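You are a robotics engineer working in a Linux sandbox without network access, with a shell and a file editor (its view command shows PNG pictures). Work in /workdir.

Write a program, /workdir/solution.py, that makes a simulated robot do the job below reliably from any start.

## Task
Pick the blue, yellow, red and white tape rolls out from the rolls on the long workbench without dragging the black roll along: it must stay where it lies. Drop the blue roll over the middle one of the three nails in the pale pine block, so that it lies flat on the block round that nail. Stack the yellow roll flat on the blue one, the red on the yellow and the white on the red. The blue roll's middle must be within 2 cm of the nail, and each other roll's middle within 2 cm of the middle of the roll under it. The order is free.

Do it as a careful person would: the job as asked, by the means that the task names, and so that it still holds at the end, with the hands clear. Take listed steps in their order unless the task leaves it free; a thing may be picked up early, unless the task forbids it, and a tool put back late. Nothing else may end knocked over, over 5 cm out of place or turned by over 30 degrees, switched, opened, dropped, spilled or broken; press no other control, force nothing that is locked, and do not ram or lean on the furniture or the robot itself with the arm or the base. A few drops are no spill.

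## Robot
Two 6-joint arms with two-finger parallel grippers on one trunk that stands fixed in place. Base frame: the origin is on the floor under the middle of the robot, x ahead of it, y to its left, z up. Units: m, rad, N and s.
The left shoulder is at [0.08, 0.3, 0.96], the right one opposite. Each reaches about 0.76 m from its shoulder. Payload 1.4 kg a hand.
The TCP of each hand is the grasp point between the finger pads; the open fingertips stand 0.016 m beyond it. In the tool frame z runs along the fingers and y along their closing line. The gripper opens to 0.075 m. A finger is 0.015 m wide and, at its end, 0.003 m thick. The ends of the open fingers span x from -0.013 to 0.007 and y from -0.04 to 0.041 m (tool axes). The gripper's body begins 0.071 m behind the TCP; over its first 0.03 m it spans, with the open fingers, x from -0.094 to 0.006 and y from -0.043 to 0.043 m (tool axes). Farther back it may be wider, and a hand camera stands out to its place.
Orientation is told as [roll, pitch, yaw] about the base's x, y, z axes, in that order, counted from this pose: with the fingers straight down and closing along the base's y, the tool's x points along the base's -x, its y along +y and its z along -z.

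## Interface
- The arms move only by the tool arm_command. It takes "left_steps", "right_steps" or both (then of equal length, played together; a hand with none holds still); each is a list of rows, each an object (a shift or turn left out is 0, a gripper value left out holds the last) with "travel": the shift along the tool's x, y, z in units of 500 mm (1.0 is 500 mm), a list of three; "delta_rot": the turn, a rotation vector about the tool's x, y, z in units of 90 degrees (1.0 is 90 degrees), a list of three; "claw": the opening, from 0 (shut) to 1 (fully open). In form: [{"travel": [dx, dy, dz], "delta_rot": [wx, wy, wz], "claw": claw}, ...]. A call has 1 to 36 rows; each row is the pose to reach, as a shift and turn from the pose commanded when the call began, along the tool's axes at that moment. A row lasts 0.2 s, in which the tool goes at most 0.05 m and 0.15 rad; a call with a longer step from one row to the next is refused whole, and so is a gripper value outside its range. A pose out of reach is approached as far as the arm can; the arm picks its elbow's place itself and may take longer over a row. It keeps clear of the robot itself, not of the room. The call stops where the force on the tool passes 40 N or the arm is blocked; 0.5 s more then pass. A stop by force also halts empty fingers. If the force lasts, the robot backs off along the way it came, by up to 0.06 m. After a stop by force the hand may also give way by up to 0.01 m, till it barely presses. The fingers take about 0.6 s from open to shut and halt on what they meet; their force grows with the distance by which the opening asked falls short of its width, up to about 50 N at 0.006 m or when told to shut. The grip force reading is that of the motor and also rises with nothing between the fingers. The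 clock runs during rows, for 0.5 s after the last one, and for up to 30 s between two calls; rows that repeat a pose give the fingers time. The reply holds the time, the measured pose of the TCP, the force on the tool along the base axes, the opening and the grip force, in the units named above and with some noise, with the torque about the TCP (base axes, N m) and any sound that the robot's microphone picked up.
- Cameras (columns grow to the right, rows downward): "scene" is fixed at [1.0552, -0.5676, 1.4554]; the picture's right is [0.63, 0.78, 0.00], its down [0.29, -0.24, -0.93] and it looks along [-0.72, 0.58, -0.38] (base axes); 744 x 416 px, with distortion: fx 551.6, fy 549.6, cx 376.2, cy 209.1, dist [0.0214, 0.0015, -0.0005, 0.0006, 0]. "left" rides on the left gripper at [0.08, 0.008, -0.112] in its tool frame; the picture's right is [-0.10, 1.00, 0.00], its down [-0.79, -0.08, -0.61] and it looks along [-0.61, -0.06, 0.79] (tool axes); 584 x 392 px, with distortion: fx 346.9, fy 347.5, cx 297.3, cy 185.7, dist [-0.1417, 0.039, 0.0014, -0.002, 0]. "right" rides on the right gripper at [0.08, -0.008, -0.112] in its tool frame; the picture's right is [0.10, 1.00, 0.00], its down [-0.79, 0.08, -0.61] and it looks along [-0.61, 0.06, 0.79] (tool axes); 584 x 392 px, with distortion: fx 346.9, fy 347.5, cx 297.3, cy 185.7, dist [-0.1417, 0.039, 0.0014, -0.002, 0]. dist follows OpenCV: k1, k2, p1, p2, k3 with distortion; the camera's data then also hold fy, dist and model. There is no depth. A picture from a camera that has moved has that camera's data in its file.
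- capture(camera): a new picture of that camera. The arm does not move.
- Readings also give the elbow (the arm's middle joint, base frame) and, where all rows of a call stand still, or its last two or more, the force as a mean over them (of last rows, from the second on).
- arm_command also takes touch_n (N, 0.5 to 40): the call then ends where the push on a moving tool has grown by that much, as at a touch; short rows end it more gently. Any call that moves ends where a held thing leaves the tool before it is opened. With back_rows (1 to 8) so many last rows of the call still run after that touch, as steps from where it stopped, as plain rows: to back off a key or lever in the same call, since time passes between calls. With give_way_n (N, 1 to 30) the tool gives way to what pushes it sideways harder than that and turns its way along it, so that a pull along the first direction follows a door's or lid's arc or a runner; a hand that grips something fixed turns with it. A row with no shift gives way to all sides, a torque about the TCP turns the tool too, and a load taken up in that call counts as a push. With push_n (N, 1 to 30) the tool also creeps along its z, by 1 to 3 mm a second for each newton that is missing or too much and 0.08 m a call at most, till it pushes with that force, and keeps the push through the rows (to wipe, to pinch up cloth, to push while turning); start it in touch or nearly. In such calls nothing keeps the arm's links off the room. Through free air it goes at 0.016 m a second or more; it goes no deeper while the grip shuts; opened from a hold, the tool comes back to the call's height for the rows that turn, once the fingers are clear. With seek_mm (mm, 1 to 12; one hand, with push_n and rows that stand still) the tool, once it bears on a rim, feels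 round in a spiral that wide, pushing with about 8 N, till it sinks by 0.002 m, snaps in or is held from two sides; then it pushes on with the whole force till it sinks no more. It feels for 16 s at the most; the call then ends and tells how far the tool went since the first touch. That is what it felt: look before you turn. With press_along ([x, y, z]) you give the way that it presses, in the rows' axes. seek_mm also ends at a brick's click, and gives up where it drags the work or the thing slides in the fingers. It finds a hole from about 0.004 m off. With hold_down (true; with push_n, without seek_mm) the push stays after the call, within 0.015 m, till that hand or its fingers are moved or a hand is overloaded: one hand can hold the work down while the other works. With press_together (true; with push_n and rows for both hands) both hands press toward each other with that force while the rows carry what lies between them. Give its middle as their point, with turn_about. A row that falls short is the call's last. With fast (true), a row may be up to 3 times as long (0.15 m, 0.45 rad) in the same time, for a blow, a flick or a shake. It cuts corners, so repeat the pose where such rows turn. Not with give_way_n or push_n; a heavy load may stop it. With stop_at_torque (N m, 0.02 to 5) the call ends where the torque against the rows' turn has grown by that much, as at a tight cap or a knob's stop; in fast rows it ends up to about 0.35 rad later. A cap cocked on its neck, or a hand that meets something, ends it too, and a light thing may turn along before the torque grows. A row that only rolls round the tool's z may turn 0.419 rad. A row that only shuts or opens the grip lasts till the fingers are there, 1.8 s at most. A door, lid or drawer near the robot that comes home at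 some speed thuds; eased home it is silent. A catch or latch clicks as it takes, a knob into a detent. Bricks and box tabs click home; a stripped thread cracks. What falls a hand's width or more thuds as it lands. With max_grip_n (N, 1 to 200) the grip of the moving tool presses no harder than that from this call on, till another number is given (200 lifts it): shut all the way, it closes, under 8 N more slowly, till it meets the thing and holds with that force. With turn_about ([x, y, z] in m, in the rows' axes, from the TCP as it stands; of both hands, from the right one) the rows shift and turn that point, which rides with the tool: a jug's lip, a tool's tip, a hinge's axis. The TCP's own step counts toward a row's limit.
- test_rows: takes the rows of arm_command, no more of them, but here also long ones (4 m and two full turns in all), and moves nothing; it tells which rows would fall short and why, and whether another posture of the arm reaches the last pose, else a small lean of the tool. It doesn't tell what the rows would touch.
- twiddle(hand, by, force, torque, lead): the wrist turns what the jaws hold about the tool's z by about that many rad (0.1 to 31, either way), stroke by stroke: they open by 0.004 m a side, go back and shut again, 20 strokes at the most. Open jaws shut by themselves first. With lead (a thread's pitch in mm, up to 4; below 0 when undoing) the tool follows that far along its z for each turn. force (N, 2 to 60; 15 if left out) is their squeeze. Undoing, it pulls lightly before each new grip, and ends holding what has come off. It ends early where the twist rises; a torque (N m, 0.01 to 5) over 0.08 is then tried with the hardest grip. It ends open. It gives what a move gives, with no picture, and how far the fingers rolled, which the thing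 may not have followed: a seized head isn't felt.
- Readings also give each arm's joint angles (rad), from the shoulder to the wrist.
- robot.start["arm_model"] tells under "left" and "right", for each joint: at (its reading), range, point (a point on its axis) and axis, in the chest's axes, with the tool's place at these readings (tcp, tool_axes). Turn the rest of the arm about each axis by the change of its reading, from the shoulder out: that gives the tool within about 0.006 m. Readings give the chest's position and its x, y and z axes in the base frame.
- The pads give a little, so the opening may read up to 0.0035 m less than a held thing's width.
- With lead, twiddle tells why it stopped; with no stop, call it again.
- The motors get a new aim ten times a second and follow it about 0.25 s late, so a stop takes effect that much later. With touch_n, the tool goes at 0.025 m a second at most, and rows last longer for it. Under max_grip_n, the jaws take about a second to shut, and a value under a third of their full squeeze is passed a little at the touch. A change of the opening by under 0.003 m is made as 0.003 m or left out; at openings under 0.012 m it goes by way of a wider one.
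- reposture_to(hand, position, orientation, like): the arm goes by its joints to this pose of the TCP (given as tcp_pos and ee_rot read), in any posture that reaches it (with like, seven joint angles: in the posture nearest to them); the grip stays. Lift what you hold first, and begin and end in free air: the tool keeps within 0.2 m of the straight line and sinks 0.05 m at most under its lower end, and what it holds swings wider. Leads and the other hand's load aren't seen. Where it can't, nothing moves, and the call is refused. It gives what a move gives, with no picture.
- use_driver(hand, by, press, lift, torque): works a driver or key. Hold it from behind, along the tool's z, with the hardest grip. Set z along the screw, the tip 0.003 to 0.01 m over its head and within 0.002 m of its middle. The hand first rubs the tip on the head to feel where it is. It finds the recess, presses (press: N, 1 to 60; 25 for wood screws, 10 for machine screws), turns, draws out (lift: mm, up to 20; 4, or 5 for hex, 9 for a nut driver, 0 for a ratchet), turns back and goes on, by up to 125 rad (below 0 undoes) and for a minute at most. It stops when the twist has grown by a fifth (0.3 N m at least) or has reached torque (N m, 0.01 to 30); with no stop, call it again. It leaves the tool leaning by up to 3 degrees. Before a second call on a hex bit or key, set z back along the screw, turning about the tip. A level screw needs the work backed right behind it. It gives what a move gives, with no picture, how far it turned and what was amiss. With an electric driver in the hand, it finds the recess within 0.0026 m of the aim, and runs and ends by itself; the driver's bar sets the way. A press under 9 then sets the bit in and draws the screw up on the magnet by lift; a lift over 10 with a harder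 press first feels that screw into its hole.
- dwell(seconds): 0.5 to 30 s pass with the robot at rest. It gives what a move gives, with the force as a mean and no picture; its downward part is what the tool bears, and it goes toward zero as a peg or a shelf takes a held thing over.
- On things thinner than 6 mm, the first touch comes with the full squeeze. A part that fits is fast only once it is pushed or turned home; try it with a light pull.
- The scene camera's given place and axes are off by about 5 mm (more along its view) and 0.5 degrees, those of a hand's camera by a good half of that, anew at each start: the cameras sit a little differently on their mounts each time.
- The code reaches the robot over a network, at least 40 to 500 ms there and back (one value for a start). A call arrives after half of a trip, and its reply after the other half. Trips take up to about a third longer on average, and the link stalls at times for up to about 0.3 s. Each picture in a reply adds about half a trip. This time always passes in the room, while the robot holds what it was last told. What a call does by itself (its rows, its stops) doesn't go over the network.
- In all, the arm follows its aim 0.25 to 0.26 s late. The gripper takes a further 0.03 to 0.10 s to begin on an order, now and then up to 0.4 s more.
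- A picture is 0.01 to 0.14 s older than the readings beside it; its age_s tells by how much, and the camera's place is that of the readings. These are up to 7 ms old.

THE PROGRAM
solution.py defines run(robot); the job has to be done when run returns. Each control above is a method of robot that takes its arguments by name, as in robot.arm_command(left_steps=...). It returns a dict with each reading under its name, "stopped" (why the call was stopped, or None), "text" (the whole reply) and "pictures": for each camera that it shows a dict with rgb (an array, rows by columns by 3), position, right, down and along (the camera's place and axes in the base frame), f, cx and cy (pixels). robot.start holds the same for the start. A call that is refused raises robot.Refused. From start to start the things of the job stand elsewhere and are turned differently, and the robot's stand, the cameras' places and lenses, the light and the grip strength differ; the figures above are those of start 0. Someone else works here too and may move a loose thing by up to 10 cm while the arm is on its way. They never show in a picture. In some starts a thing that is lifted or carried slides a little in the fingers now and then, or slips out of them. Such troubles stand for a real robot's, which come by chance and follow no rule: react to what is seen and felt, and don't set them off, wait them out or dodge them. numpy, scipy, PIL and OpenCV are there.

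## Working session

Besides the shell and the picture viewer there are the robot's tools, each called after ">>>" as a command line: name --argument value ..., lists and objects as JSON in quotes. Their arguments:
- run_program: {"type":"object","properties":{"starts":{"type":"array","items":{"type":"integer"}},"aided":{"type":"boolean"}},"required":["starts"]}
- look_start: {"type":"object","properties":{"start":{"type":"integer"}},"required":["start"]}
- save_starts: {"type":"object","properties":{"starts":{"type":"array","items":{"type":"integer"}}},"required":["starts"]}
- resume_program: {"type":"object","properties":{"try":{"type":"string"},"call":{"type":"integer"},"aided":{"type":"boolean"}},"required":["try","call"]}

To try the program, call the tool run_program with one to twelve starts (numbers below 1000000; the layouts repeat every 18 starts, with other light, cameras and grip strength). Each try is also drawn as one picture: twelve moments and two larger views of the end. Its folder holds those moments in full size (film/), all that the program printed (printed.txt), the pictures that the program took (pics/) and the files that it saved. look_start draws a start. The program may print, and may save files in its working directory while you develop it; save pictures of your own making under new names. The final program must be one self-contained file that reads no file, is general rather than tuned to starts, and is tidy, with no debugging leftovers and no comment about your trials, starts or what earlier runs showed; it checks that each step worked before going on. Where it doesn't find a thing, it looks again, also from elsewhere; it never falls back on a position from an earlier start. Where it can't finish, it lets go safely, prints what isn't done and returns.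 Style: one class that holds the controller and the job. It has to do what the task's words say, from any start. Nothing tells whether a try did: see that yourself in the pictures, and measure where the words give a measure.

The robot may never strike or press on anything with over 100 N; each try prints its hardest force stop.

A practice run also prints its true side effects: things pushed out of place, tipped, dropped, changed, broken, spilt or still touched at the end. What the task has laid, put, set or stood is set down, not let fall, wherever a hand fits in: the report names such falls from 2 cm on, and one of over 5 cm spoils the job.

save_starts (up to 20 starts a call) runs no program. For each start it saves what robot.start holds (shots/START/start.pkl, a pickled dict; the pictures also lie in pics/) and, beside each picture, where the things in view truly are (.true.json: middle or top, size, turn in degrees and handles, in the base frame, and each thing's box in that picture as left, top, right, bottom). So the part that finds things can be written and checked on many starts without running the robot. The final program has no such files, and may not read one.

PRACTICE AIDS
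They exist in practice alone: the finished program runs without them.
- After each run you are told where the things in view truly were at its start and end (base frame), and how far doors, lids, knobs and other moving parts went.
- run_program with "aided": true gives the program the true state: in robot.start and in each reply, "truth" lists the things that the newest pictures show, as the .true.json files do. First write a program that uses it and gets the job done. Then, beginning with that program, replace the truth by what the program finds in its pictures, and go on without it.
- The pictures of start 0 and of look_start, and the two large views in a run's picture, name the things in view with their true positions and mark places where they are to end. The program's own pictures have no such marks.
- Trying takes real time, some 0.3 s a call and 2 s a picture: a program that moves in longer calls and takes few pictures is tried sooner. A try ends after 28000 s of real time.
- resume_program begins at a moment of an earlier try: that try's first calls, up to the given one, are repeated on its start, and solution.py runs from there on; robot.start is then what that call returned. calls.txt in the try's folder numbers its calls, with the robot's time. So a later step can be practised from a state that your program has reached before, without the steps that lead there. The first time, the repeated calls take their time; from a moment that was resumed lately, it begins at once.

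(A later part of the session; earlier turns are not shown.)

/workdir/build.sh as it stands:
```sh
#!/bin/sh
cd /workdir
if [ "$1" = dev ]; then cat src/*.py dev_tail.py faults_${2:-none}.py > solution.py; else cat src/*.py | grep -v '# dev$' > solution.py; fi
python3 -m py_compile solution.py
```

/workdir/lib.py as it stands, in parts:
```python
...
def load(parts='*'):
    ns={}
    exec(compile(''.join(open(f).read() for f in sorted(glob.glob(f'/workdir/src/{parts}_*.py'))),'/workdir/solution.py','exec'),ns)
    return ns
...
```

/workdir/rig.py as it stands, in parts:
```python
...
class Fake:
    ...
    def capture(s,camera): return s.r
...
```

```bash
cd /workdir && cat src/d_motion.py dev_tail.py; cat src/b_zplan.py; cp solution.py old/solution_final_027.py; ./build.sh dev none
```

```text
    # ------------------------------------------------------------------------------ moving

    def true_pose(self, hand):
        """Where the tool truly is: its reading, corrected by what its camera has seen."""
        (given_eye, given_axes), (eye, eye_axes), error = self.given_mount[hand], self.mount[hand], self.thing(hand)
        place, axes = self.read_pose(hand)
        true_axes = axes @ given_axes @ turn(error[:3]) @ eye_axes.T
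        return place + axes @ given_eye + error[3:] - true_axes @ eye, true_axes

    def as_read(self, hand, places, axes):
        """The readings at which the tool truly has these poses."""
        (given_eye, given_axes), (eye, eye_axes), error = self.given_mount[hand], self.mount[hand], self.thing(hand)
        read_axes = axes @ eye_axes @ turn(error[:3]).T @ given_axes.T
        return places + axes @ eye - error[3:] - read_axes @ given_eye, read_axes

    def slack(self, hand, places, axes):
        return reach_slack(self.base[hand], *self.as_read(hand, places, axes))

    def azimuth(self, hand, place):
        return np.arctan2(place[1] - self.base[hand][1], place[0] - self.base[hand][0])

    def move(self, hand, poses, step=0.035, fine=False):
        """Leads the tool through these true poses, drawn in where they lie out of reach.

        A fine move allows for how far the tool trails its aim.
        """
        aims, shift, twist = [self.aim[hand]], np.zeros(3), np.eye(3)
        if fine and np.linalg.norm(self.trail(hand)) < 0.025:
            shift, twist = self.trail(hand), aims[0][1] @ self.read_pose(hand)[1].T
        for pose in poses:
            (start, start_axes), (place, axes) = aims[-1], self.as_read(hand, *pose)
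            place, axes = place + shift, twist @ axes
            place += unit(self.base[hand] - place) * np.clip(-1.2 * reach_slack(self.base[hand], place, axes), 0, 0.03)
            way, spin = place - start, turn_vector(axes @ start_axes.T)
            count = 1 + int(max(np.linalg.norm(way) / step, np.linalg.norm(spin) / 0.12))
            aims += [(start + way * k / count, turn(spin * k / count) @ start_axes) for k in range(1, count + 1)]
        for first in range(1, len(aims), 36):
            origin, frame = self.aim[hand]
            part = aims[first:first + 36]
            rows = [{"travel": ((place - origin) @ frame / 0.5).tolist(),
                     "delta_rot": (turn_vector(frame.T @ axes) / (np.pi / 2)).tolist()} for place, axes in part]
            self.command(hand, rows, part[-1])
        if (np.abs(self.trail(hand) - UP * USUAL_SAG) > USUAL_TRAIL).any():
            self.nudge(hand, -self.trail(hand))
            self.distrust_block()
            raise Setback(f"something holds the {hand} hand back")

    def command(self, hand, rows, aim, **options):
        self.reading = self.robot.arm_command(**{hand + "_steps": rows}, **options)
        stop = self.reading["stopped"]
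        if not stop and "out of reach" in self.reading["text"]:
            self.reading, stop = self.robot.dwell(seconds=2), "out of reach"
        self.aim[hand] = self.read_pose(hand) if stop else aim
        if stop:
            raise Setback(f"the {hand} arm was stopped: {stop}")

    def trail(self, hand):
        """The way from the tool's reading to its aim."""
        return self.aim[hand][0] - self.read_pose(hand)[0]

    def set_claw(self, hand, *claws, **options):
        self.command(hand, [{"claw": claw} for claw in claws], self.aim[hand], **options)

    def nudge(self, hand, shift):
        place, axes = self.aim[hand]
        shares = np.linspace(0, 1, 2 + int(np.linalg.norm(shift) / 0.025))[1:]
        rows = [{"travel": (share * shift @ axes / 0.5).tolist()} for share in shares]
        self.command(hand, rows, (place + shift, axes))

    def miss(self, hand, place):
        return place - self.true_pose(hand)[0]

    def settle(self, hand, place, axes, within):
        """Makes up for the joints' friction till the tool is at the place; tells whether it had to move.

        The tolerances count ahead, sideways and up.
        """
        frame, trail = turn(UP * np.arctan2(axes[1, 2], axes[0, 2])), self.trail(hand)
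        for count in range(5):
            miss = self.miss(hand, place) @ frame
            if (np.abs(miss) < within).all():
                break
            shift = np.clip(miss * [0.7, 1, 0.8], -0.01, 0.01) * (np.abs(miss) > np.multiply(within, [1, 0.4, 0.6]))
            self.nudge(hand, frame @ shift)
            if (np.abs((self.trail(hand) - trail) @ frame) > FRICTION_PLAY).any():
                self.nudge(hand, trail - self.trail(hand))
                raise Setback(f"something is in the way of the {hand} hand")
        return count > 0

    def touch_down(self, hand, place):
        """Lowers the tool to a place, and leaves it bearing on nothing; returns the height that it stays above."""
        trail = self.trail(hand)
        for _ in range(5):
            miss = self.miss(hand, place)
            self.note("gap", np.round(miss * 1000, 1))  # dev
            if miss[2] > -0.002:
                break
            aside = 0.7 * miss[:2] * (np.linalg.norm(miss[:2]) > 0.003 and miss[2] < -0.004)
            self.nudge(hand, np.r_[np.clip(aside, -0.004, 0.004), max(miss[2], -0.005)])
        gap, pressed = -self.miss(hand, place)[2], (trail - self.trail(hand))[2]
        if pressed > 0.008:
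            self.nudge(hand, UP * (pressed - 0.004))
        return gap

    def obstacles(self, *without):
        """What a hand keeps clear of; for a block that has gone astray, that is all the room in which it may lie."""
        return self.things(*without) | {"zone": self.thing(name) for name in self.unproven & {"block"}}

    def travel(self, hand, place, axes):
        """Goes to a true pose along a way that rises and draws back as far as needed to keep clear."""
        start, start_axes = self.true_pose(hand)
        spin = turn_vector(axes @ start_axes.T)
        shares = np.linspace(0, 1, 2 + int(max(np.linalg.norm(place - start) / 0.02, np.linalg.norm(spin) / 0.1)))
        line = (start + np.outer(shares, place - start))[:, None, None]
        detours = np.arange(10)[:, None] * 0.016
        places = line + detours[:, None] * UP + detours * unit((self.base[hand] - line) * [1, 1, 0])
        frames = np.broadcast_to((turn(np.outer(shares, spin)) @ start_axes)[:, None, None], places.shape + (3,))
        held = self.held if self.held and self.held.hand == hand else None
        shape = np.r_[HAND_SHAPE, roll_shape(held.name, held.offset, held.axis)] if held else HAND_SHAPE
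        room = clearances(shape, places, frames, self.obstacles(held and held.name)).min(-1)
        out = np.linalg.norm((places - self.base[hand])[..., :2], axis=-1)
        slack = np.minimum(self.slack(hand, places, frames), out - 0.24)
        lack = np.maximum(0.022 - room, 0) + np.maximum(0.012 - slack, 0)
        if held:
            lack += np.maximum(self.edge[0] + self.edge[1] * places[..., 1] + 0.05 - places[..., 0], 0) / 3
        way = cheapest_way(places, 1 + (lack / 0.005) ** 2 + 500 * ((room < 0.001) | (slack < 0)))
        places, frames = places.reshape(-1, 3)[way], frames.reshape(-1, 3, 3)[way]
        self.note("travel", hand, len(way), "room %.3f slack %.3f" % (room.ravel()[way][1:-1].min(initial=1), slack.ravel()[way].min()))  # dev
        self.move(hand, list(zip(places[1:], frames[1:])))

    def park_pose(self, hand):
        return self.base[hand] + [0.32, 0, 0.15], lean_axes(0, 0.5)

    def unfold(self):
        """Raises both hands from before the bench to above it."""
        for hand in HANDS:
            self.move(hand, [(self.base[hand] + [0.26, 0, 0.03], lean_axes(0, 0.17)),
                             (self.base[hand] + [0.28, 0, 0.13], lean_axes(0, 0.38)), self.park_pose(hand)], 0.045)
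        return True

    def take_hand(self, hand):
        """Parks the other hand if it is out."""
        if self.active not in (None, hand):
            self.travel(self.active, *self.park_pose(self.active))
        self.active = hand

    def view_pose(self, hand, target, distance, swerve=0.0):
        """The nearest and most upright clear pose from which the hand's camera has the target in view."""
        leans, distances = grid(LEANS, distance + np.arange(12) * 0.025).T
        axes = lean_axes(self.azimuth(hand, target) + swerve + 0 * leans, leans)
        places = target - np.einsum("nij,nj->ni", axes, np.outer(distances, SIGHT_LINE) + self.mount[hand][0])
        room = clearances(HAND_SHAPE, places, axes, self.obstacles()).min(-1)
        lack = np.maximum(0.04 - room, 0) + np.maximum(0.012 - self.slack(hand, places, axes), 0)
        best = np.argmin(100 * lack + distances + 0.25 * leans)
        return places[best], axes[best]

    def look_at(self, hand, target, distance, seek=(), swerve=0.0):
        self.take_hand(hand)
        self.travel(hand, *self.view_pose(hand, target, distance, swerve))
        return self.look(hand, seek)


# ======================= development only
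import copy, pickle, time, traceback
COL = {.072: 'blue', .068: 'yellow', .066: 'red', .061: 'white', .071: 'black'}
class Tap:
    def __init__(s, r):
        s.r = r; s.start = r.start; s.Refused = r.Refused; s.log = [dict(f='start', r=dict(r.start))]; s.T = {}; s.tr(r.start)
    slip = None
    def fault(s, k):
        key = next(x for x in k if x.endswith('_steps')); rows = k[key]; j = max(1, int(round(s.slip * len(rows)))); s.slip = None
        s.r.arm_command(**{key: rows[:j]}); s.r.arm_command(**{key: [{'claw': 1}] * 2})
        r = dict(s.r.arm_command(**{key: [{'claw': 0}] * 2})); r['stopped'] = 'INJECTED slip'; return r
    def tr(s, r):
        for t in r.get('truth', []):
            if t['name'] == 'tape roll': s.T[COL.get(t['size'][1], '?')] = np.r_[t['centre'], t['yaw'], t['tilt']]
            if t['name'] == 'pine block': s.T['block'] = np.r_[t['centre'], t['yaw'], t['tilt']]
    def __getattr__(s, f):
        def call(**k):
            r = s.fault(k) if f == 'arm_command' and s.slip else getattr(s.r, f)(**k); s.log.append(dict(f=f, k=k, r=dict(r))); s.tr(r); return r
        return call
TILT_SIGN = -1 if (lean_axes(0, 1.0).T @ UP - turn([0, .1, 0]) @ lean_axes(0, .9).T @ UP).std() > 1e-6 else 1
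class Dev(TapeStacker):
    def note(s, *w): print('[%d]' % (len(s.robot.log) - 1), *w, file=s.out)
    def command(s, hand, rows, aim, **o):
        try: super().command(hand, rows, aim, **o)
        finally:
            r = s.reading; p, R = s.read_pose(hand)
            s.note('  cmd', hand[0], len(rows), 't%.0f' % r['time'], 'lag', np.round((p - aim[0]) * 1e3, 1), 'F', np.round(r[hand + '_wrist_force']), 'op', r[hand + '_opening'], r[hand + '_gripper_force'], 'tcp', np.round(s.true_pose(hand)[0], 4), r['stopped'] or '')
    def travel(s, hand, *pose):
        if s.held and s.faults and s.faults[0][:2] == ('slip', s.held.name):
            s.robot.slip = s.faults.pop(0)[2]; print('INJECT slip', s.held.name, s.robot.slip)
        if s.held and s.faults and s.faults[0][:2] == ('slide', s.held.name):
            f = s.faults.pop(0); s.held.offset = s.held.offset + s.true_pose(hand)[1].T @ UP * f[2]; s.held.axis = turn([0, f[3], 0]) @ s.held.axis; print('INJECT', f)
        if s.held and s.faults and s.faults[0][:2] == ('block', s.held.name) and s.held.spot is None:
            f = s.faults.pop(0); print('INJECT', f)
            for n in ['block'] + [n for n in ORDER if s.in_place(n)]: s.state[SLOT[n]][:2] += f[2:4]
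            pose = (pose[0] + np.r_[f[2:4], 0], pose[1])
        super().travel(hand, *pose)
    def pick(s, plan):
        f = s.faults[0] if s.faults and s.faults[0][:2] == ('tilt', plan.name) and plan.spot is None else None
        if f:
            s.faults.pop(0)
            for d in f[2] * np.array([1, .8, .6, .4, 0]):
                if s.ease(plan.hand, *grip_poses(s.thing(plan.name), plan.heading, plan.lean + d), s.things(plan.name), LIFT) > .3: break
            plan.lean += d; print('INJECT tilt', plan.name, d); s.note('INJECT tilt', d)
        super().pick(plan)
        if f: s.held.axis = turn([0, -d * TILT_SIGN, 0]) @ s.held.axis
    def next_plan(s, name):
        if s.faults and s.faults[0][:2] == ('moved', name):
            f = s.faults.pop(0); rng = np.random.default_rng(f[2])
            for _ in range(200):
                p = np.r_[s.thing(name)[:2] + rng.uniform(-.09, .09, 2), BENCH_Z + ROLL_H / 2]
                if s.edge[0] + .04 < p[0] < .65 and min(distance_to(p, *it) for it in s.things(name).items() if it[0] != 'bench') > RADIUS[name] + .01:
                    print('INJECT moved', name, np.round(p - s.thing(name)[:3], 3)); s.state[SLOT[name]][:3] = p; break
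        return super().next_plan(name)
    def look(s, camera, seek=()):
        snap = copy.deepcopy({k: v for k, v in s.__dict__.items() if k not in ('robot', 'view', 'out', 'mount_views', 'reading', 'sighted', 'seen')})
        seek = set(seek); r = super().look(camera, seek); snap['mount'] = dict(s.mount)
        s.robot.log[-1]['snap'] = (snap, camera, seek, dict(s.robot.T)); return r
    def check_block(s):
        if s.in_place('blue'): return
        snap = copy.deepcopy({k: v for k, v in s.__dict__.items() if k not in ('robot', 'view', 'out', 'mount_views', 'reading', 'sighted', 'seen')})
        try: super().check_block()
        finally: s.robot.log[-1]['snap'] = (snap, 'scene', {'block'}, dict(s.robot.T))
    def looked(s, c):
        T = s.robot.T
        s.robot.log[-1]['dbg'] = dict(things=s.things(), seen=s.seen, eye=s.view.eye, axes=s.view.axes, hand=np.packbits(s.view.hand))
        s.note('look', c[0], ' '.join(n[:3] + ('' if n in s.seen else '!') + ':' + ','.join(f"{x[0]}{x[1]*100:.0f}/{x[2]*100:.0f}/{(x[4] or 0)*100:.0f}" for x in X) for n, X in s.sighted.items()))
        if T: s.note('   err', ' '.join(n[:3] + str(np.round((s.thing(n)[:3] - T[n][:3]) * 1e3).astype(int)) for n in THINGS if n in s.known and n in T), 'cam', np.round(np.degrees(s.thing(c)[:3]), 1), np.round(s.thing(c)[3:] * 1e3))
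        if s.held: s.note('   held', np.round(s.held.offset * 1e3, 1), 'tilt', np.round(np.degrees(s.thing(s.held.name)[3:]), 1), 'true', T.get(s.held.name))
def run(robot):
    np.set_printoptions(suppress=True, linewidth=200)
    j = Dev(Tap(robot)); j.out = open('notes.txt', 'w'); t0 = time.process_time()
    rng = np.random.default_rng(int(np.asarray(robot.start['pictures']['left']['rgb'], np.int64).sum())); j.faults = FAULTS(rng)
    try: j.work()
    except Exception: traceback.print_exc(); traceback.print_exc(file=j.out)
    finally:
        j.out.close(); pickle.dump(j.robot.log, open('log.pkl', 'wb')); print('calls', len(j.robot.log), 'cpu %.0f' % (time.process_time() - t0))

# ---------------------------------------------------------------------------------- reach and clearance

def lean_axes(heading, lean):
    """Tool axes for fingers that point along the heading and lean this far from straight down."""
    return turn(np.multiply.outer(heading, UP)) @ turn(np.multiply.outer(lean, [0, -1, 0])) @ TOOL_DOWN


def reach_slack(base, places, axes):
    """How much farther (m) the arm that stands at base could stretch at these poses of its tool."""
    wrist = places - axes @ WRIST - base
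    pitch = np.arctan2((axes[..., 2] * unit(wrist * [1, 1, 0])).sum(-1), axes[..., 2, 2]) % (2 * np.pi)
    out = np.linalg.norm(wrist[..., :2], axis=-1) - SHOULDER_OUT - WRIST_LINK * np.sin(pitch)
    rise = wrist[..., 2] - WRIST_LINK * np.cos(pitch)
    length = np.hypot(out, rise)
    bend = np.arccos(np.clip((FOREARM ** 2 + length ** 2 - UPPER_ARM ** 2) / (2 * FOREARM * length), -1, 1))
    wrist_bend = pitch - np.arctan2(out, rise) - bend - FOREARM_CRANK
    return np.minimum(UPPER_ARM + FOREARM - length, 0.2 * (WRIST_RANGE - np.abs(wrist_bend)))


def hand_shape():
    """The open hand as balls: tool x, y, z, radius, and the room wanted round each when gripping."""
    finger = []
    for z in (0.016, 0.008, 0, -0.008, -0.017, -0.027, -0.038, -0.05, -0.062):
        thick = np.interp(z, [-0.06, -0.028, -0.006, 0.016], [0.026, 0.016, 0.007, 0.003])
        back = np.interp(z, [-0.058, -0.012, 0.006, 0.016], [-0.055, -0.027, -0.015, -0.005])
        finger += [[x, FULL_OPEN / 2 + thick, z, 0] for x in np.linspace(0.006, back, 2 + int((0.006 - back) / 0.018))]
        finger += [[0.006, FULL_OPEN / 2, z, 0]] * (z > -0.02)
    body = np.r_[grid([-0.004], span(0.05, 0.0167), [-0.076, -0.095, -0.115, -0.14], [0.01]),
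                 grid([-0.04, -0.08], span(0.03, 0.03), [-0.085], [0.015])]
    camera = np.r_[grid([0.02, 0.04, 0.06], [0], [-0.112], [CAMERA_RADIUS]),
                   grid([0.08], [-0.008, 0.008], [-0.112], [CAMERA_RADIUS])]
    balls = np.r_[finger, np.array(finger) * [1, -1, 1, 1], body, camera]
    return np.c_[balls, np.interp(balls[:, 2], [-0.11, 0.008], [0.013, 0.004])]


HAND_SHAPE = hand_shape()


def roll_shape(name, offset, axis):
    """A roll that is held at this offset and axis, as balls like those of the hand."""
    across = unit(np.cross(axis, [0, 1, 0]))
    angles = np.arange(12) * np.pi / 6
    ring = np.outer(np.cos(angles), across) + np.outer(np.sin(angles), np.cross(axis, across))
    middles = offset + np.r_[ring * (RADIUS[name] - 0.007), ring[::4] * 0.01]
    return np.c_[middles, np.full((len(middles), 2), [ROLL_H / 2, 0.004])]


def outside(*gaps):
    """Distance to a solid from the distances beyond each pair of its faces; below 0 inside it."""
    return np.sqrt(sum(np.maximum(gap, 0) ** 2 for gap in gaps)) + np.minimum(np.maximum.reduce(gaps), 0)


def distance_to(points, name, thing):
    if name == "bench":
        return outside(thing[0] + thing[1] * points[..., 1] - points[..., 0], points[..., 2] - BENCH_Z)
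    if name == "zone":
        top = BENCH_Z + BLOCK[2] + len(ORDER) * ROLL_H
        return outside(np.linalg.norm(points[..., :2] - thing[:2], axis=-1) - BLOCK_RANGE, points[..., 2] - top)
    if name == "block":
        x, y, z = np.moveaxis((points - thing[:3]) @ turn(UP * thing[3]), -1, 0)
        x, y = np.abs(x), np.abs(y)
        nails = outside(np.hypot(np.minimum(x, np.abs(x - NAIL_PITCH)), y) - 0.004, z - BLOCK[2] / 2 - NAIL_H)
        return np.minimum(outside(x - BLOCK[0] / 2, y - BLOCK[1] / 2, z - BLOCK[2] / 2), nails)
    x, y, z = np.moveaxis((points - thing[:3]) @ turn([thing[3], thing[4], 0]), -1, 0)
    return outside(np.hypot(x, y) - RADIUS[name] - 0.002, np.abs(z) - ROLL_H / 2) - (0 if name in ORDER else 0.003)


def clearances(shape, places, axes, obstacles):
    """The free room round each ball of the shape at each pose of the tool."""
    points = places[..., None, :] + shape[:, :3] @ np.swapaxes(axes, -1, -2)
    return np.minimum.reduce([distance_to(points, *item) for item in obstacles.items()]) - shape[:, 3]


def grip_poses(roll, headings, leans):
    """Tool poses that take the roll across its middle, with the fingertips just above its foot."""
    tilt = turn([roll[3], roll[4], 0])
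    height = TIP_GAP - ROLL_H / 2 + 0.016 * np.cos(leans) + 0.006 * np.sin(leans)
    offsets = np.stack([-GRIP_AHEAD * np.cos(headings), -GRIP_AHEAD * np.sin(headings), height], -1)
    return roll[:3] + offsets @ tilt.T, tilt @ lean_axes(headings, leans)


def risk(ease):
    """What it costs to work with this ease (1: with room to spare, 0: just)."""
    return (1 - ease) ** 2 + 4 * np.maximum(0.4 - ease, 0)


def cheapest_way(places, costs):
    """Indices of the cheapest chain of neighbours through a lattice, from [0, 0, 0] to [-1, 0, 0]."""
    index = np.arange(costs.size).reshape(costs.shape)
    padded = np.pad(index, 1, constant_values=-1)
    pairs = np.vstack([np.c_[index.ravel(), np.roll(padded, step, (0, 1, 2))[1:-1, 1:-1, 1:-1].ravel()]
                       for step in grid(*[[-1, 0, 1]] * 3) if step.any()])
    a, b = pairs[pairs[:, 1] >= 0].T
    places, costs = places.reshape(-1, 3), costs.ravel()
    weights = (np.linalg.norm(places[a] - places[b], axis=1) + 0.002) * (costs[a] + costs[b])
    before = dijkstra(coo_matrix((weights, (a, b)), (costs.size,) * 2), indices=0, return_predecessors=True)[1]
    way = [index[-1, 0, 0]]
    while way[-1]:
        way.append(before[way[-1]])
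    return way[::-1]
```

>>> run_program --starts '[822742,898553]' --aided true

```text
start 822742: the program ran to its end; ended at 198 s after 138 calls; force stops 0; side effects: none; picture: runs/028_start822742/film.png
truly, at the start (base frame, m): tape roll middle [0.61, 0.038, 0.977], turned -180.0 degrees; pine block middle [0.612, -0.161, 0.96], turned -123.0 degrees; tape roll middle [0.605, 0.03, 0.958], turned 180.0 degrees; tape roll middle [0.654, 0.015, 0.939], turned -180.0 degrees; tape roll middle [0.599, 0.005, 0.939], turned -180.0 degrees; third started nail middle [0.573, -0.219, 0.995], slid to 0.0 (shut 0.0, open 0.023); second started nail middle [0.612, -0.161, 0.995], slid to 0.0 (shut 0.0, open 0.023); tape roll middle [0.62, 0.08, 0.939], turned -180.0 degrees; first started nail middle [0.651, -0.103, 0.995], slid to 0.0 (shut 0.0, open 0.023); bench vice spindle handle middle [0.382, 0.645, 0.966], turned to -0.0 degrees (shut 0.0, open 4320.0); bench vice moving jaw middle [0.52, 0.645, 1.025], slid to -0.0 (shut 0.0, open 0.072); hex key drawer middle [0.749, -0.46, 0.72], slid to 0.0 (shut 0.0, open 0.296); flat file middle [0.787, 0.2, 0.943], turned -89.0 degrees; bench vice swivel body middle [0.616, 0.645, 1.017], turned to 0.0 degrees (shut -45.0, open 45.0)
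truly, at the end (base frame, m): tape roll middle [0.612, -0.162, 0.999], turned 163.0 degrees; pine block middle [0.612, -0.161, 0.96], turned -123.0 degrees; tape roll middle [0.613, -0.164, 1.018], turned 155.0 degrees; tape roll middle [0.612, -0.162, 1.037], turned 162.0 degrees; tape roll middle [0.612, -0.161, 1.056], turned 164.0 degrees; third started nail middle [0.573, -0.219, 0.995], slid to 0.0 (shut 0.0, open 0.023); first started nail middle [0.651, -0.103, 0.995], slid to 0.0 (shut 0.0, open 0.023); tape roll middle [0.62, 0.08, 0.939], turned 180.0 degrees; bench vice spindle handle middle [0.382, 0.645, 0.966], turned to -0.0 degrees (shut 0.0, open 4320.0); bench vice moving jaw middle [0.52, 0.645, 1.025], slid to -0.0 (shut 0.0, open 0.072); bench vice swivel body middle [0.616, 0.645, 1.017], turned to 0.0 degrees (shut -45.0, open 45.0)
truly, parts that move: third started nail slides from 0 (shut) to 23 (open) mm: 0 at the start, 0 to 0 on the way, 0 at the end; second started nail slides from 0 (shut) to 23 (open) mm: 0 at the start, 0 to 0 on the way, 0 at the end; first started nail slides from 0 (shut) to 23 (open) mm: 0 at the start, 0 to 0 on the way, 0 at the end; bench vice spindle handle turns from 0 (shut) to 4320 (open) degrees: -0 at the start, -0 to -0 on the way, -0 at the end; bench vice moving jaw slides from 0 (shut) to 72 (open) mm: -0 at the start, -0 to -0 on the way, -0 at the end; hex key drawer slides from 0 (shut) to 296 (open) mm: 0 at the start, 0 to 0 on the way, 0 at the end; bench vice swivel body turns from -45 (shut) to 45 (open) degrees: 0 at the start, 0 to 0 on the way, 0 at the end; second slotted screw turns from 0 (shut) to 720 (open) degrees: 0 at the start, 0 to 0 on the way, 0 at the end
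Done: the four rolls are stacked round the middle nail.
calls 139 cpu 20

start 898553: the program ran to its end; ended at 229 s after 146 calls; force stops 0; side effects: none; picture: runs/028_start898553/film.png
truly, at the start (base frame, m): tape roll middle [0.56, 0.188, 0.977], turned -180.0 degrees; pine block middle [0.559, -0.011, 0.96], turned -75.0 degrees; tape roll middle [0.555, 0.18, 0.958], turned 180.0 degrees; tape roll middle [0.604, 0.165, 0.939], turned -180.0 degrees; tape roll middle [0.549, 0.155, 0.939], turned -180.0 degrees; tape roll middle [0.57, 0.23, 0.939], turned -180.0 degrees; first started nail middle [0.541, 0.057, 0.995], slid to 0.0 (shut 0.0, open 0.023); hex key middle [0.683, -0.336, 0.706], turned -92.0 degrees; hex key middle [0.683, -0.215, 0.706], turned -89.0 degrees; hex key drawer middle [0.699, -0.31, 0.72], slid to 0.0 (shut 0.0, open 0.296); flat file middle [0.737, 0.35, 0.943], turned -89.0 degrees
truly, at the end (base frame, m): tape roll middle [0.561, -0.014, 0.999], turned 175.0 degrees; pine block middle [0.559, -0.011, 0.96], turned -75.0 degrees; tape roll middle [0.56, -0.014, 1.018], turned 124.0 degrees; tape roll middle [0.564, -0.016, 1.037], turned 179.0 degrees; tape roll middle [0.565, -0.019, 1.056], turned -143.0 degrees; tape roll middle [0.57, 0.23, 0.939], turned 180.0 degrees; first started nail middle [0.541, 0.057, 0.995], slid to 0.0 (shut 0.0, open 0.023); third started nail middle [0.577, -0.079, 0.995], slid to 0.0 (shut 0.0, open 0.023); flat file middle [0.737, 0.35, 0.943], turned -89.0 degrees; flat screwdriver middle [0.792, 0.355, 0.943], turned -91.0 degrees
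truly, parts that move: first started nail slides from 0 (shut) to 23 (open) mm: 0 at the start, 0 to 0 on the way, 0 at the end; hex key drawer slides from 0 (shut) to 296 (open) mm: 0 at the start, 0 to 0 on the way, 0 at the end; second started nail slides from 0 (shut) to 23 (open) mm: 0 at the start, 0 to 0 on the way, 0 at the end; third started nail slides from 0 (shut) to 23 (open) mm: 0 at the start, 0 to 0 on the way, 0 at the end; second slotted screw turns from 0 (shut) to 720 (open) degrees: 0 at the start, 0 to 0 on the way, 0 at the end; first slotted screw turns from 0 (shut) to 720 (open) degrees: 0 at the start, 0 to 0 on the way, 0 at the end
Done: the four rolls are stacked round the middle nail.
calls 147 cpu 27
```

```bash
cd /workdir && cat > probe.py <<'E'
import numpy as np
COL = {.072: 'blue', .068: 'yellow', .066: 'red', .061: 'white', .071: 'black'}
def run(robot):
    s = robot.start
    print({k: s[k] for k in ('time','stopped','left_tcp_pos','left_ee_rot','left_opening','left_gripper_force','left_wrist_force') if k in s})
    T = {}
    for c in ('left', 'scene', 'right'):
        r = robot.capture(camera=c)
        for t in r.get('truth', []):
            if t['name'] == 'tape roll': T[COL.get(t['size'][1], '?')] = (t['centre'], t['tilt'])
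    print(T)
E
cp probe.py solution.py; grep -n "GRIP_AHEAD\|GRIP_TOLERANCE\|TIP_GAP\|^LIFT" src/a_head.py
```

```text
53:TIP_GAP = 0.006
54:GRIP_AHEAD = 0.005
55:GRIP_TOLERANCE = np.array([0.004, 0.002, 0.0025])
57:LIFT = 0.02
```

>>> resume_program --try "027_start898553" --call 42 --aided true

```text
start 898553: the program ran to its end; ended at 94 s after 3 calls; force stops 0; side effects: none; picture: runs/029_start898553/film.png
truly, at the start (base frame, m): tape roll middle [0.56, 0.188, 0.977], turned -180.0 degrees; pine block middle [0.559, -0.011, 0.96], turned -75.0 degrees; tape roll middle [0.555, 0.18, 0.958], turned 180.0 degrees; tape roll middle [0.604, 0.165, 0.939], turned -180.0 degrees; tape roll middle [0.549, 0.155, 0.939], turned -180.0 degrees; tape roll middle [0.57, 0.23, 0.939], turned -180.0 degrees; first started nail middle [0.541, 0.057, 0.995], slid to 0.0 (shut 0.0, open 0.023); hex key middle [0.683, -0.336, 0.706], turned -92.0 degrees; hex key middle [0.683, -0.215, 0.706], turned -89.0 degrees; hex key drawer middle [0.699, -0.31, 0.72], slid to 0.0 (shut 0.0, open 0.296); flat file middle [0.737, 0.35, 0.943], turned -89.0 degrees
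truly, at the end (base frame, m): tape roll middle [0.566, 0.184, 0.958], turned -153.0 degrees; pine block middle [0.559, -0.011, 0.96], turned -75.0 degrees; tape roll middle [0.516, 0.232, 0.951], turned 87.0 degrees; tape roll middle [0.604, 0.165, 0.939], turned -180.0 degrees; tape roll middle [0.549, 0.155, 0.939], turned -180.0 degrees; tape roll middle [0.57, 0.23, 0.939], turned 180.0 degrees; first started nail middle [0.541, 0.057, 0.995], slid to 0.0 (shut 0.0, open 0.023); second started nail middle [0.559, -0.011, 0.995], slid to 0.0 (shut 0.0, open 0.023); flat file middle [0.737, 0.35, 0.943], turned -89.0 degrees; third started nail middle [0.577, -0.079, 0.995], slid to 0.0 (shut 0.0, open 0.023); flat screwdriver middle [0.792, 0.355, 0.943], turned -91.0 degrees; marked plate middle [0.835, 0.09, 0.932], turned -95.0 degrees; centre punch middle [0.823, 0.39, 0.936], turned -88.0 degrees; second slotted screw middle [0.93, 0.3, 0.965], turned to 0.0 degrees (shut 0.0, open 720.0); sanding block middle [0.865, -0.06, 0.945], turned -87.0 degrees; hinge board middle [0.93, 0.33, 0.947], turned -90.0 degrees
truly, parts that move: first started nail slides from 0 (shut) to 23 (open) mm: 0 at the start, 0 to 0 on the way, 0 at the end; hex key drawer slides from 0 (shut) to 296 (open) mm: 0 at the start, 0 to 0 on the way, 0 at the end; second slotted screw turns from 0 (shut) to 720 (open) degrees: 0 at the start, 0 to 0 on the way, 0 at the end; first slotted screw turns from 0 (shut) to 720 (open) degrees: 0 at the start, 0 to 0 on the way, 0 at the end; second started nail slides from 0 (shut) to 23 (open) mm: 0 at the start, 0 to 0 on the way, 0 at the end; third started nail slides from 0 (shut) to 23 (open) mm: 0 at the start, 0 to 0 on the way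, 0 at the end
{'time': 92.5, 'stopped': None, 'left_tcp_pos': [0.5544, 0.1839, 1.0025], 'left_ee_rot': [-0.049, -0.941, -0.17], 'left_opening': 0.0688, 'left_gripper_force': 6.3, 'left_wrist_force': [-3.1, 0.4, -0.2]}
{'blue': ([0.566, 0.184, 0.958], 0), 'yellow': ([0.516, 0.232, 0.951], 20), 'red': ([0.604, 0.165, 0.939], 0), 'white': ([0.549, 0.155, 0.939], 0), 'black': ([0.57, 0.23, 0.939], 0)}
```

>>> resume_program --try "027_start898553" --call 41 --aided true

```text
start 898553: the program ran to its end; ended at 91 s after 3 calls; force stops 0; side effects: none; picture: runs/030_start898553/film.png
truly, at the start (base frame, m): tape roll middle [0.56, 0.188, 0.977], turned -180.0 degrees; pine block middle [0.559, -0.011, 0.96], turned -75.0 degrees; tape roll middle [0.555, 0.18, 0.958], turned 180.0 degrees; tape roll middle [0.604, 0.165, 0.939], turned -180.0 degrees; tape roll middle [0.549, 0.155, 0.939], turned -180.0 degrees; tape roll middle [0.57, 0.23, 0.939], turned -180.0 degrees; first started nail middle [0.541, 0.057, 0.995], slid to 0.0 (shut 0.0, open 0.023); hex key middle [0.683, -0.336, 0.706], turned -92.0 degrees; hex key middle [0.683, -0.215, 0.706], turned -89.0 degrees; hex key drawer middle [0.699, -0.31, 0.72], slid to 0.0 (shut 0.0, open 0.296); flat file middle [0.737, 0.35, 0.943], turned -89.0 degrees
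truly, at the end (base frame, m): tape roll middle [0.56, 0.188, 0.977], turned -180.0 degrees; pine block middle [0.559, -0.011, 0.96], turned -75.0 degrees; tape roll middle [0.555, 0.18, 0.958], turned 180.0 degrees; tape roll middle [0.604, 0.165, 0.939], turned -180.0 degrees; tape roll middle [0.549, 0.155, 0.939], turned -180.0 degrees; tape roll middle [0.57, 0.23, 0.939], turned -180.0 degrees; first started nail middle [0.541, 0.057, 0.995], slid to 0.0 (shut 0.0, open 0.023); second started nail middle [0.559, -0.011, 0.995], slid to 0.0 (shut 0.0, open 0.023); flat file middle [0.737, 0.35, 0.943], turned -89.0 degrees; third started nail middle [0.577, -0.079, 0.995], slid to 0.0 (shut 0.0, open 0.023); flat screwdriver middle [0.792, 0.355, 0.943], turned -91.0 degrees; marked plate middle [0.835, 0.09, 0.932], turned -95.0 degrees; centre punch middle [0.823, 0.39, 0.936], turned -88.0 degrees; second slotted screw middle [0.93, 0.3, 0.965], turned to 0.0 degrees (shut 0.0, open 720.0); sanding block middle [0.865, -0.06, 0.945], turned -87.0 degrees; hinge board middle [0.93, 0.33, 0.947], turned -90.0 degrees
truly, parts that move: first started nail slides from 0 (shut) to 23 (open) mm: 0 at the start, 0 to 0 on the way, 0 at the end; hex key drawer slides from 0 (shut) to 296 (open) mm: 0 at the start, 0 to 0 on the way, 0 at the end; second slotted screw turns from 0 (shut) to 720 (open) degrees: 0 at the start, 0 to 0 on the way, 0 at the end; first slotted screw turns from 0 (shut) to 720 (open) degrees: 0 at the start, 0 to 0 on the way, 0 at the end; second started nail slides from 0 (shut) to 23 (open) mm: 0 at the start, 0 to 0 on the way, 0 at the end; third started nail slides from 0 (shut) to 23 (open) mm: 0 at the start, 0 to 0 on the way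, 0 at the end
{'time': 89.9, 'stopped': None, 'left_tcp_pos': [0.5524, 0.1841, 1.0013], 'left_ee_rot': [-0.045, -0.932, -0.173], 'left_opening': 0.0749, 'left_gripper_force': 0.0, 'left_wrist_force': [-4.2, 1.1, -1.6]}
{'blue': ([0.56, 0.188, 0.977], 0), 'yellow': ([0.555, 0.18, 0.958], 0), 'red': ([0.604, 0.165, 0.939], 0), 'white': ([0.549, 0.155, 0.939], 0), 'black': ([0.57, 0.23, 0.939], 0)}
```

```bash
cd /workdir && ls runs/029_start898553/pics runs/029_start898553/film; cat runs/029_start898553/calls.txt | tail -8; ls runs/027_start898553/pics | grep -v png | sed -n 15,30p
```

```text
runs/029_start898553/film:
00_0s.png
01_8s.png
02_22s.png
03_31s.png
04_38s.png
05_47s.png
06_63s.png
07_73s.png
08_79s.png
09_85s.png
10_93s.png
11_94s.png

runs/029_start898553/pics:
056_left.json
056_left.png
057_scene.json
057_scene.png
058_right.json
058_right.png
38 86.9 s arm_command
39 87.2 s capture
40 89.7 s arm_command
41 89.9 s capture
42 92.5 s arm_command
43 92.7 s capture
44 93.0 s capture
45 93.4 s capture
039_right.json
043_scene.json
044_left.json
046_left.json
049_left.json
051_left.json
058_left.json
060_left.json
063_left.json
065_scene.json
066_left.json
069_left.json
072_left.json
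074_scene.json
075_left.json
077_left.json
```

```bash
cd /workdir && ./build.sh && md5sum solution.py old/solution_final_027.py && python3 - <<'E'
import cv2,numpy as np,json
a=cv2.imread('runs/027_start898553/pics/051_left.png');b=cv2.imread('runs/029_start898553/pics/056_left.png')
cv2.imwrite('pics/slip2.png',cv2.resize(np.hstack([a,b]),None,fx=1.5,fy=1.5))
print(json.load(open('runs/029_start898553/pics/056_left.json')))
E
```

```text
ca83ed49365a22c843f95f26b9b2c07f  solution.py
ca83ed49365a22c843f95f26b9b2c07f  old/solution_final_027.py
{'position': [0.4219, 0.2203, 1.0036], 'right': [0.2635, 0.9635, 0.0485], 'down': [-0.0443, -0.0382, 0.9983], 'along': [0.9636, -0.2652, 0.0325], 'f': 346.9, 'cx': 297.3, 'cy': 185.7, 'fy': 347.5, 'dist': [-0.1417, 0.039, 0.0014, -0.002, 0], 'model': 'radial', 'age_s': 0.016}
```

View /workdir/pics/slip2.png

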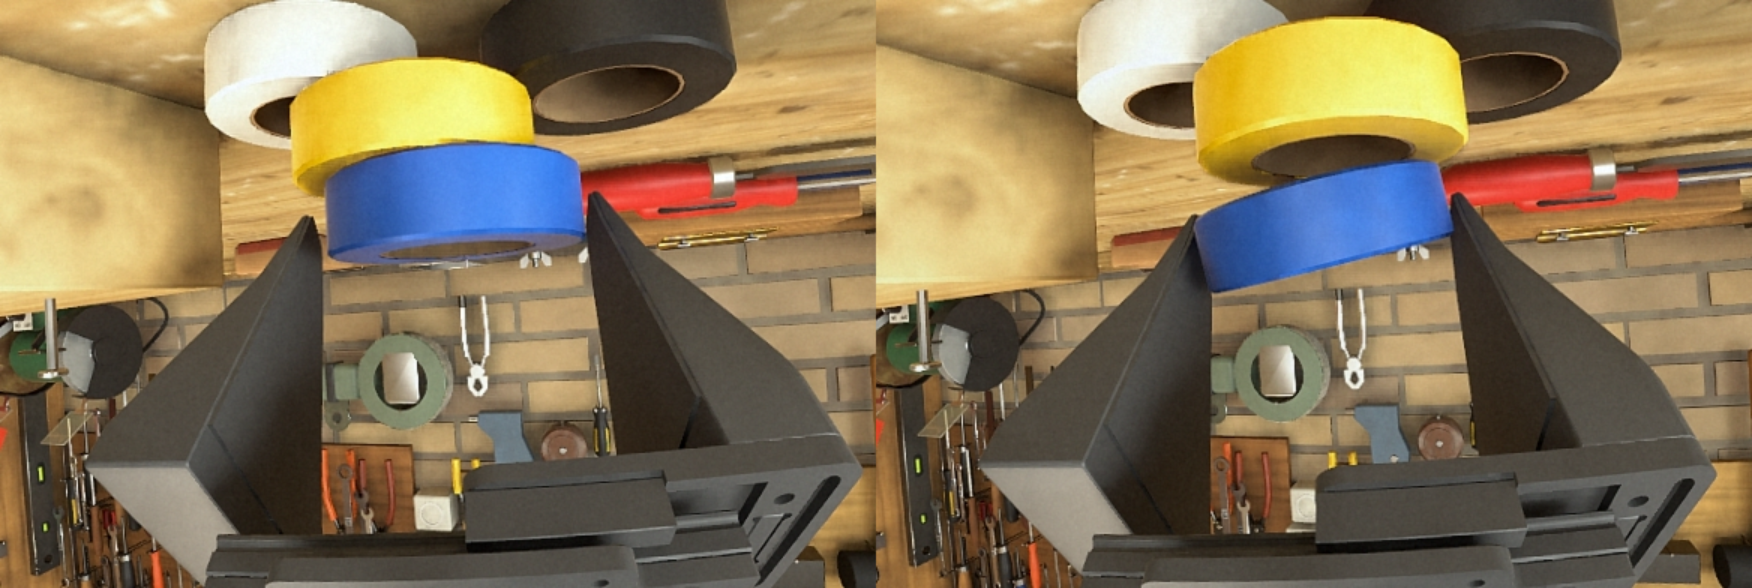

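```bash
cd /workdir && cat > probe.py <<'E'
COL = {.072: 'blue', .068: 'yellow', .066: 'red', .061: 'white', .071: 'black'}
def truth(robot, tag):
    r = robot.capture(camera='left')
    print(tag, r['time'], r['left_tcp_pos'], r['left_opening'], r['left_gripper_force'], r['left_wrist_force'],
          {COL.get(t['size'][1], '?'): (t['centre'], t['tilt']) for t in r.get('truth', []) if t['name'] == 'tape roll'})
def run(robot):
    truth(robot, 'before')
    robot.arm_command(left_steps=[{'claw': 0}] * 2, max_grip_n=6)
    truth(robot, 'soft'); truth(robot, 'soft')
    print(robot.arm_command(left_steps=[{'claw': 0}], max_grip_n=200)['stopped'])
    truth(robot, 'hard')
E
cp probe.py solution.py
```

```text
(no output)
```

>>> resume_program --try "027_start898553" --call 41 --aided true

```text
start 898553: the program crashed; ended at 90 s after 1 calls; force stops 0; side effects: none; picture: runs/031_start898553/film.png
truly, at the start (base frame, m): tape roll middle [0.56, 0.188, 0.977], turned -180.0 degrees; pine block middle [0.559, -0.011, 0.96], turned -75.0 degrees; tape roll middle [0.555, 0.18, 0.958], turned 180.0 degrees; tape roll middle [0.604, 0.165, 0.939], turned -180.0 degrees; tape roll middle [0.549, 0.155, 0.939], turned -180.0 degrees; tape roll middle [0.57, 0.23, 0.939], turned -180.0 degrees; first started nail middle [0.541, 0.057, 0.995], slid to 0.0 (shut 0.0, open 0.023); hex key middle [0.683, -0.336, 0.706], turned -92.0 degrees; hex key middle [0.683, -0.215, 0.706], turned -89.0 degrees; hex key drawer middle [0.699, -0.31, 0.72], slid to 0.0 (shut 0.0, open 0.296); flat file middle [0.737, 0.35, 0.943], turned -89.0 degrees
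truly, at the end (base frame, m): tape roll middle [0.56, 0.188, 0.977], turned -180.0 degrees; pine block middle [0.559, -0.011, 0.96], turned -75.0 degrees; tape roll middle [0.555, 0.18, 0.958], turned 180.0 degrees; tape roll middle [0.604, 0.165, 0.939], turned -180.0 degrees; tape roll middle [0.549, 0.155, 0.939], turned -180.0 degrees; tape roll middle [0.57, 0.23, 0.939], turned -180.0 degrees; first started nail middle [0.541, 0.057, 0.995], slid to 0.0 (shut 0.0, open 0.023); second started nail middle [0.559, -0.011, 0.995], slid to 0.0 (shut 0.0, open 0.023); flat file middle [0.737, 0.35, 0.943], turned -89.0 degrees; third started nail middle [0.577, -0.079, 0.995], slid to 0.0 (shut 0.0, open 0.023); flat screwdriver middle [0.792, 0.355, 0.943], turned -91.0 degrees; marked plate middle [0.835, 0.09, 0.932], turned -95.0 degrees; centre punch middle [0.823, 0.39, 0.936], turned -88.0 degrees; second slotted screw middle [0.93, 0.3, 0.965], turned to 0.0 degrees (shut 0.0, open 720.0); sanding block middle [0.865, -0.06, 0.945], turned -87.0 degrees; hinge board middle [0.93, 0.33, 0.947], turned -90.0 degrees
truly, parts that move: first started nail slides from 0 (shut) to 23 (open) mm: 0 at the start, 0 to 0 on the way, 0 at the end; hex key drawer slides from 0 (shut) to 296 (open) mm: 0 at the start, 0 to 0 on the way, 0 at the end; second started nail slides from 0 (shut) to 23 (open) mm: 0 at the start, 0 to 0 on the way, 0 at the end; third started nail slides from 0 (shut) to 23 (open) mm: 0 at the start, 0 to 0 on the way, 0 at the end; second slotted screw turns from 0 (shut) to 720 (open) degrees: 0 at the start, 0 to 0 on the way, 0 at the end
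Traceback (most recent call last):
  File "solution.py", line 7, in run
    truth(robot, 'before')
    ~~~~~^^^^^^^^^^^^^^^^^
  File "solution.py", line 4, in truth
    print(tag, r['time'], r['left_tcp_pos'], r['left_opening'], r['left_gripper_force'], r['left_wrist_force'],
               ~^^^^^^^^
KeyError: 'time'
```

>>> resume_program --try "027_start822742" --call 69 --aided true

```text
start 822742: the program crashed; ended at 102 s after 1 calls; force stops 0; side effects: none; picture: runs/032_start822742/film.png
truly, at the start (base frame, m): tape roll middle [0.61, 0.038, 0.977], turned -180.0 degrees; pine block middle [0.612, -0.161, 0.96], turned -123.0 degrees; tape roll middle [0.605, 0.03, 0.958], turned 180.0 degrees; tape roll middle [0.654, 0.015, 0.939], turned -180.0 degrees; tape roll middle [0.599, 0.005, 0.939], turned -180.0 degrees; third started nail middle [0.573, -0.219, 0.995], slid to 0.0 (shut 0.0, open 0.023); second started nail middle [0.612, -0.161, 0.995], slid to 0.0 (shut 0.0, open 0.023); tape roll middle [0.62, 0.08, 0.939], turned -180.0 degrees; first started nail middle [0.651, -0.103, 0.995], slid to 0.0 (shut 0.0, open 0.023); bench vice spindle handle middle [0.382, 0.645, 0.966], turned to -0.0 degrees (shut 0.0, open 4320.0); bench vice moving jaw middle [0.52, 0.645, 1.025], slid to -0.0 (shut 0.0, open 0.072); hex key drawer middle [0.749, -0.46, 0.72], slid to 0.0 (shut 0.0, open 0.296); flat file middle [0.787, 0.2, 0.943], turned -89.0 degrees; bench vice swivel body middle [0.616, 0.645, 1.017], turned to 0.0 degrees (shut -45.0, open 45.0)
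truly, at the end (base frame, m): tape roll middle [0.612, -0.163, 0.999], turned 163.0 degrees; pine block middle [0.612, -0.161, 0.96], turned -123.0 degrees; tape roll middle [0.611, -0.165, 1.018], turned 155.0 degrees; tape roll middle [0.654, 0.015, 0.939], turned -180.0 degrees; tape roll middle [0.599, 0.005, 0.939], turned -180.0 degrees; tape roll middle [0.62, 0.08, 0.939], turned -180.0 degrees; first started nail middle [0.651, -0.103, 0.995], slid to 0.0 (shut 0.0, open 0.023); flat file middle [0.787, 0.2, 0.943], turned -89.0 degrees; flat screwdriver middle [0.842, 0.205, 0.943], turned -91.0 degrees; third started nail middle [0.573, -0.219, 0.995], slid to 0.0 (shut 0.0, open 0.023); marked plate middle [0.885, -0.06, 0.932], turned -95.0 degrees; centre punch middle [0.873, 0.24, 0.936], turned -88.0 degrees; sanding block middle [0.915, -0.21, 0.945], turned -87.0 degrees; second slotted screw middle [0.98, 0.15, 0.965], turned to 0.0 degrees (shut 0.0, open 720.0); lapped plates middle [1.0, -0.05, 0.935], turned -88.0 degrees; hinge board middle [0.98, 0.18, 0.947], turned -90.0 degrees
truly, parts that move: third started nail slides from 0 (shut) to 23 (open) mm: 0 at the start, 0 to 0 on the way, 0 at the end; second started nail slides from 0 (shut) to 23 (open) mm: 0 at the start, 0 to 0 on the way, 0 at the end; first started nail slides from 0 (shut) to 23 (open) mm: 0 at the start, 0 to 0 on the way, 0 at the end; bench vice spindle handle turns from 0 (shut) to 4320 (open) degrees: -0 at the start, -0 to -0 on the way, -0 at the end; bench vice moving jaw slides from 0 (shut) to 72 (open) mm: -0 at the start, -0 to -0 on the way, -0 at the end; hex key drawer slides from 0 (shut) to 296 (open) mm: 0 at the start, 0 to 0 on the way, 0 at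 the end; bench vice swivel body turns from -45 (shut) to 45 (open) degrees: 0 at the start, 0 to 0 on the way, 0 at the end; second slotted screw turns from 0 (shut) to 720 (open) degrees: 0 at the start, 0 to 0 on the way, 0 at the end
Traceback (most recent call last):
  File "solution.py", line 7, in run
    truth(robot, 'before')
    ~~~~~^^^^^^^^^^^^^^^^^
  File "solution.py", line 4, in truth
    print(tag, r['time'], r['left_tcp_pos'], r['left_opening'], r['left_gripper_force'], r['left_wrist_force'],
               ~^^^^^^^^
KeyError: 'time'
```

```bash
cd /workdir && ./build.sh && md5sum solution.py
```

```text
ca83ed49365a22c843f95f26b9b2c07f  solution.py
```

```bash
cd /workdir && cat > probe.py <<'E'
COL = {.072: 'blue', .068: 'yellow', .066: 'red', .061: 'white', .071: 'black'}
def truth(robot, tag, r):
    p = robot.capture(camera='left')
    print(tag, r.get('time'), r.get('left_tcp_pos'), r.get('left_opening'), r.get('left_gripper_force'), r.get('left_wrist_force'), r.get('stopped'),
          {COL.get(t['size'][1], '?'): (t['centre'], t['tilt']) for t in p.get('truth', []) if t['name'] == 'tape roll'})
def run(robot):
    truth(robot, 'before', robot.start)
    r = robot.arm_command(left_steps=[{'claw': 0}] * 2, max_grip_n=6)
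    truth(robot, 'soft', r); truth(robot, 'soft', r)
    r = robot.arm_command(left_steps=[{'claw': 0}], max_grip_n=200)
    truth(robot, 'hard', r)
E
cp probe.py solution.py
```

```text
(no output)
```

>>> resume_program --try "027_start898553" --call 41 --aided true

```text
start 898553: the program ran to its end; ended at 94 s after 6 calls; force stops 0; side effects: tape roll is still touched; picture: runs/033_start898553/film.png
truly, at the start (base frame, m): tape roll middle [0.56, 0.188, 0.977], turned -180.0 degrees; pine block middle [0.559, -0.011, 0.96], turned -75.0 degrees; tape roll middle [0.555, 0.18, 0.958], turned 180.0 degrees; tape roll middle [0.604, 0.165, 0.939], turned -180.0 degrees; tape roll middle [0.549, 0.155, 0.939], turned -180.0 degrees; tape roll middle [0.57, 0.23, 0.939], turned -180.0 degrees; first started nail middle [0.541, 0.057, 0.995], slid to 0.0 (shut 0.0, open 0.023); hex key middle [0.683, -0.336, 0.706], turned -92.0 degrees; hex key middle [0.683, -0.215, 0.706], turned -89.0 degrees; hex key drawer middle [0.699, -0.31, 0.72], slid to 0.0 (shut 0.0, open 0.296); flat file middle [0.737, 0.35, 0.943], turned -89.0 degrees
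truly, at the end (base frame, m): tape roll middle [0.552, 0.188, 0.978], turned -164.0 degrees; pine block middle [0.559, -0.011, 0.96], turned -75.0 degrees; tape roll middle [0.555, 0.18, 0.958], turned -179.0 degrees; tape roll middle [0.604, 0.165, 0.939], turned -180.0 degrees; tape roll middle [0.549, 0.155, 0.939], turned -180.0 degrees; tape roll middle [0.57, 0.23, 0.939], turned -180.0 degrees; first started nail middle [0.541, 0.057, 0.995], slid to 0.0 (shut 0.0, open 0.023); second started nail middle [0.559, -0.011, 0.995], slid to 0.0 (shut 0.0, open 0.023); flat file middle [0.737, 0.35, 0.943], turned -89.0 degrees; flat screwdriver middle [0.792, 0.355, 0.943], turned -91.0 degrees; third started nail middle [0.577, -0.079, 0.995], slid to 0.0 (shut 0.0, open 0.023); marked plate middle [0.835, 0.09, 0.932], turned -95.0 degrees; centre punch middle [0.823, 0.39, 0.936], turned -88.0 degrees; second slotted screw middle [0.93, 0.3, 0.965], turned to 0.0 degrees (shut 0.0, open 720.0); sanding block middle [0.865, -0.06, 0.945], turned -87.0 degrees; hinge board middle [0.93, 0.33, 0.947], turned -90.0 degrees
truly, parts that move: first started nail slides from 0 (shut) to 23 (open) mm: 0 at the start, 0 to 0 on the way, 0 at the end; hex key drawer slides from 0 (shut) to 296 (open) mm: 0 at the start, 0 to 0 on the way, 0 at the end; second started nail slides from 0 (shut) to 23 (open) mm: 0 at the start, 0 to 0 on the way, 0 at the end; third started nail slides from 0 (shut) to 23 (open) mm: 0 at the start, 0 to 0 on the way, 0 at the end; second slotted screw turns from 0 (shut) to 720 (open) degrees: 0 at the start, 0 to 0 on the way, 0 at the end
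before 89.9 [0.5526, 0.184, 1.0012] 0.0749 0.0 [-4.6, 0.9, -1.2] None {'blue': ([0.56, 0.188, 0.977], 0), 'yellow': ([0.555, 0.18, 0.958], 0), 'red': ([0.604, 0.165, 0.939], 0), 'white': ([0.549, 0.155, 0.939], 0), 'black': ([0.57, 0.23, 0.939], 0)}
soft 92.3 [0.5542, 0.1837, 1.0026] 0.0688 6.0 [-2.5, 0.5, 0.2] None {'blue': ([0.56, 0.186, 0.977], 0), 'yellow': ([0.555, 0.179, 0.958], 0), 'red': ([0.604, 0.165, 0.939], 0), 'white': ([0.549, 0.155, 0.939], 0), 'black': ([0.57, 0.23, 0.939], 0)}
soft 92.3 [0.5542, 0.1837, 1.0026] 0.0688 6.0 [-2.5, 0.5, 0.2] None {'blue': ([0.56, 0.186, 0.977], 0), 'yellow': ([0.555, 0.179, 0.958], 0), 'red': ([0.604, 0.165, 0.939], 0), 'white': ([0.549, 0.155, 0.939], 0), 'black': ([0.57, 0.23, 0.939], 0)}
hard 94.0 [0.5541, 0.1834, 1.0024] 0.0612 51.0 [-4.1, 1.3, -0.7] None {'blue': ([0.552, 0.188, 0.978], 0), 'yellow': ([0.555, 0.18, 0.958], 0), 'red': ([0.604, 0.165, 0.939], 0), 'white': ([0.549, 0.155, 0.939], 0), 'black': ([0.57, 0.23, 0.939], 0)}
```

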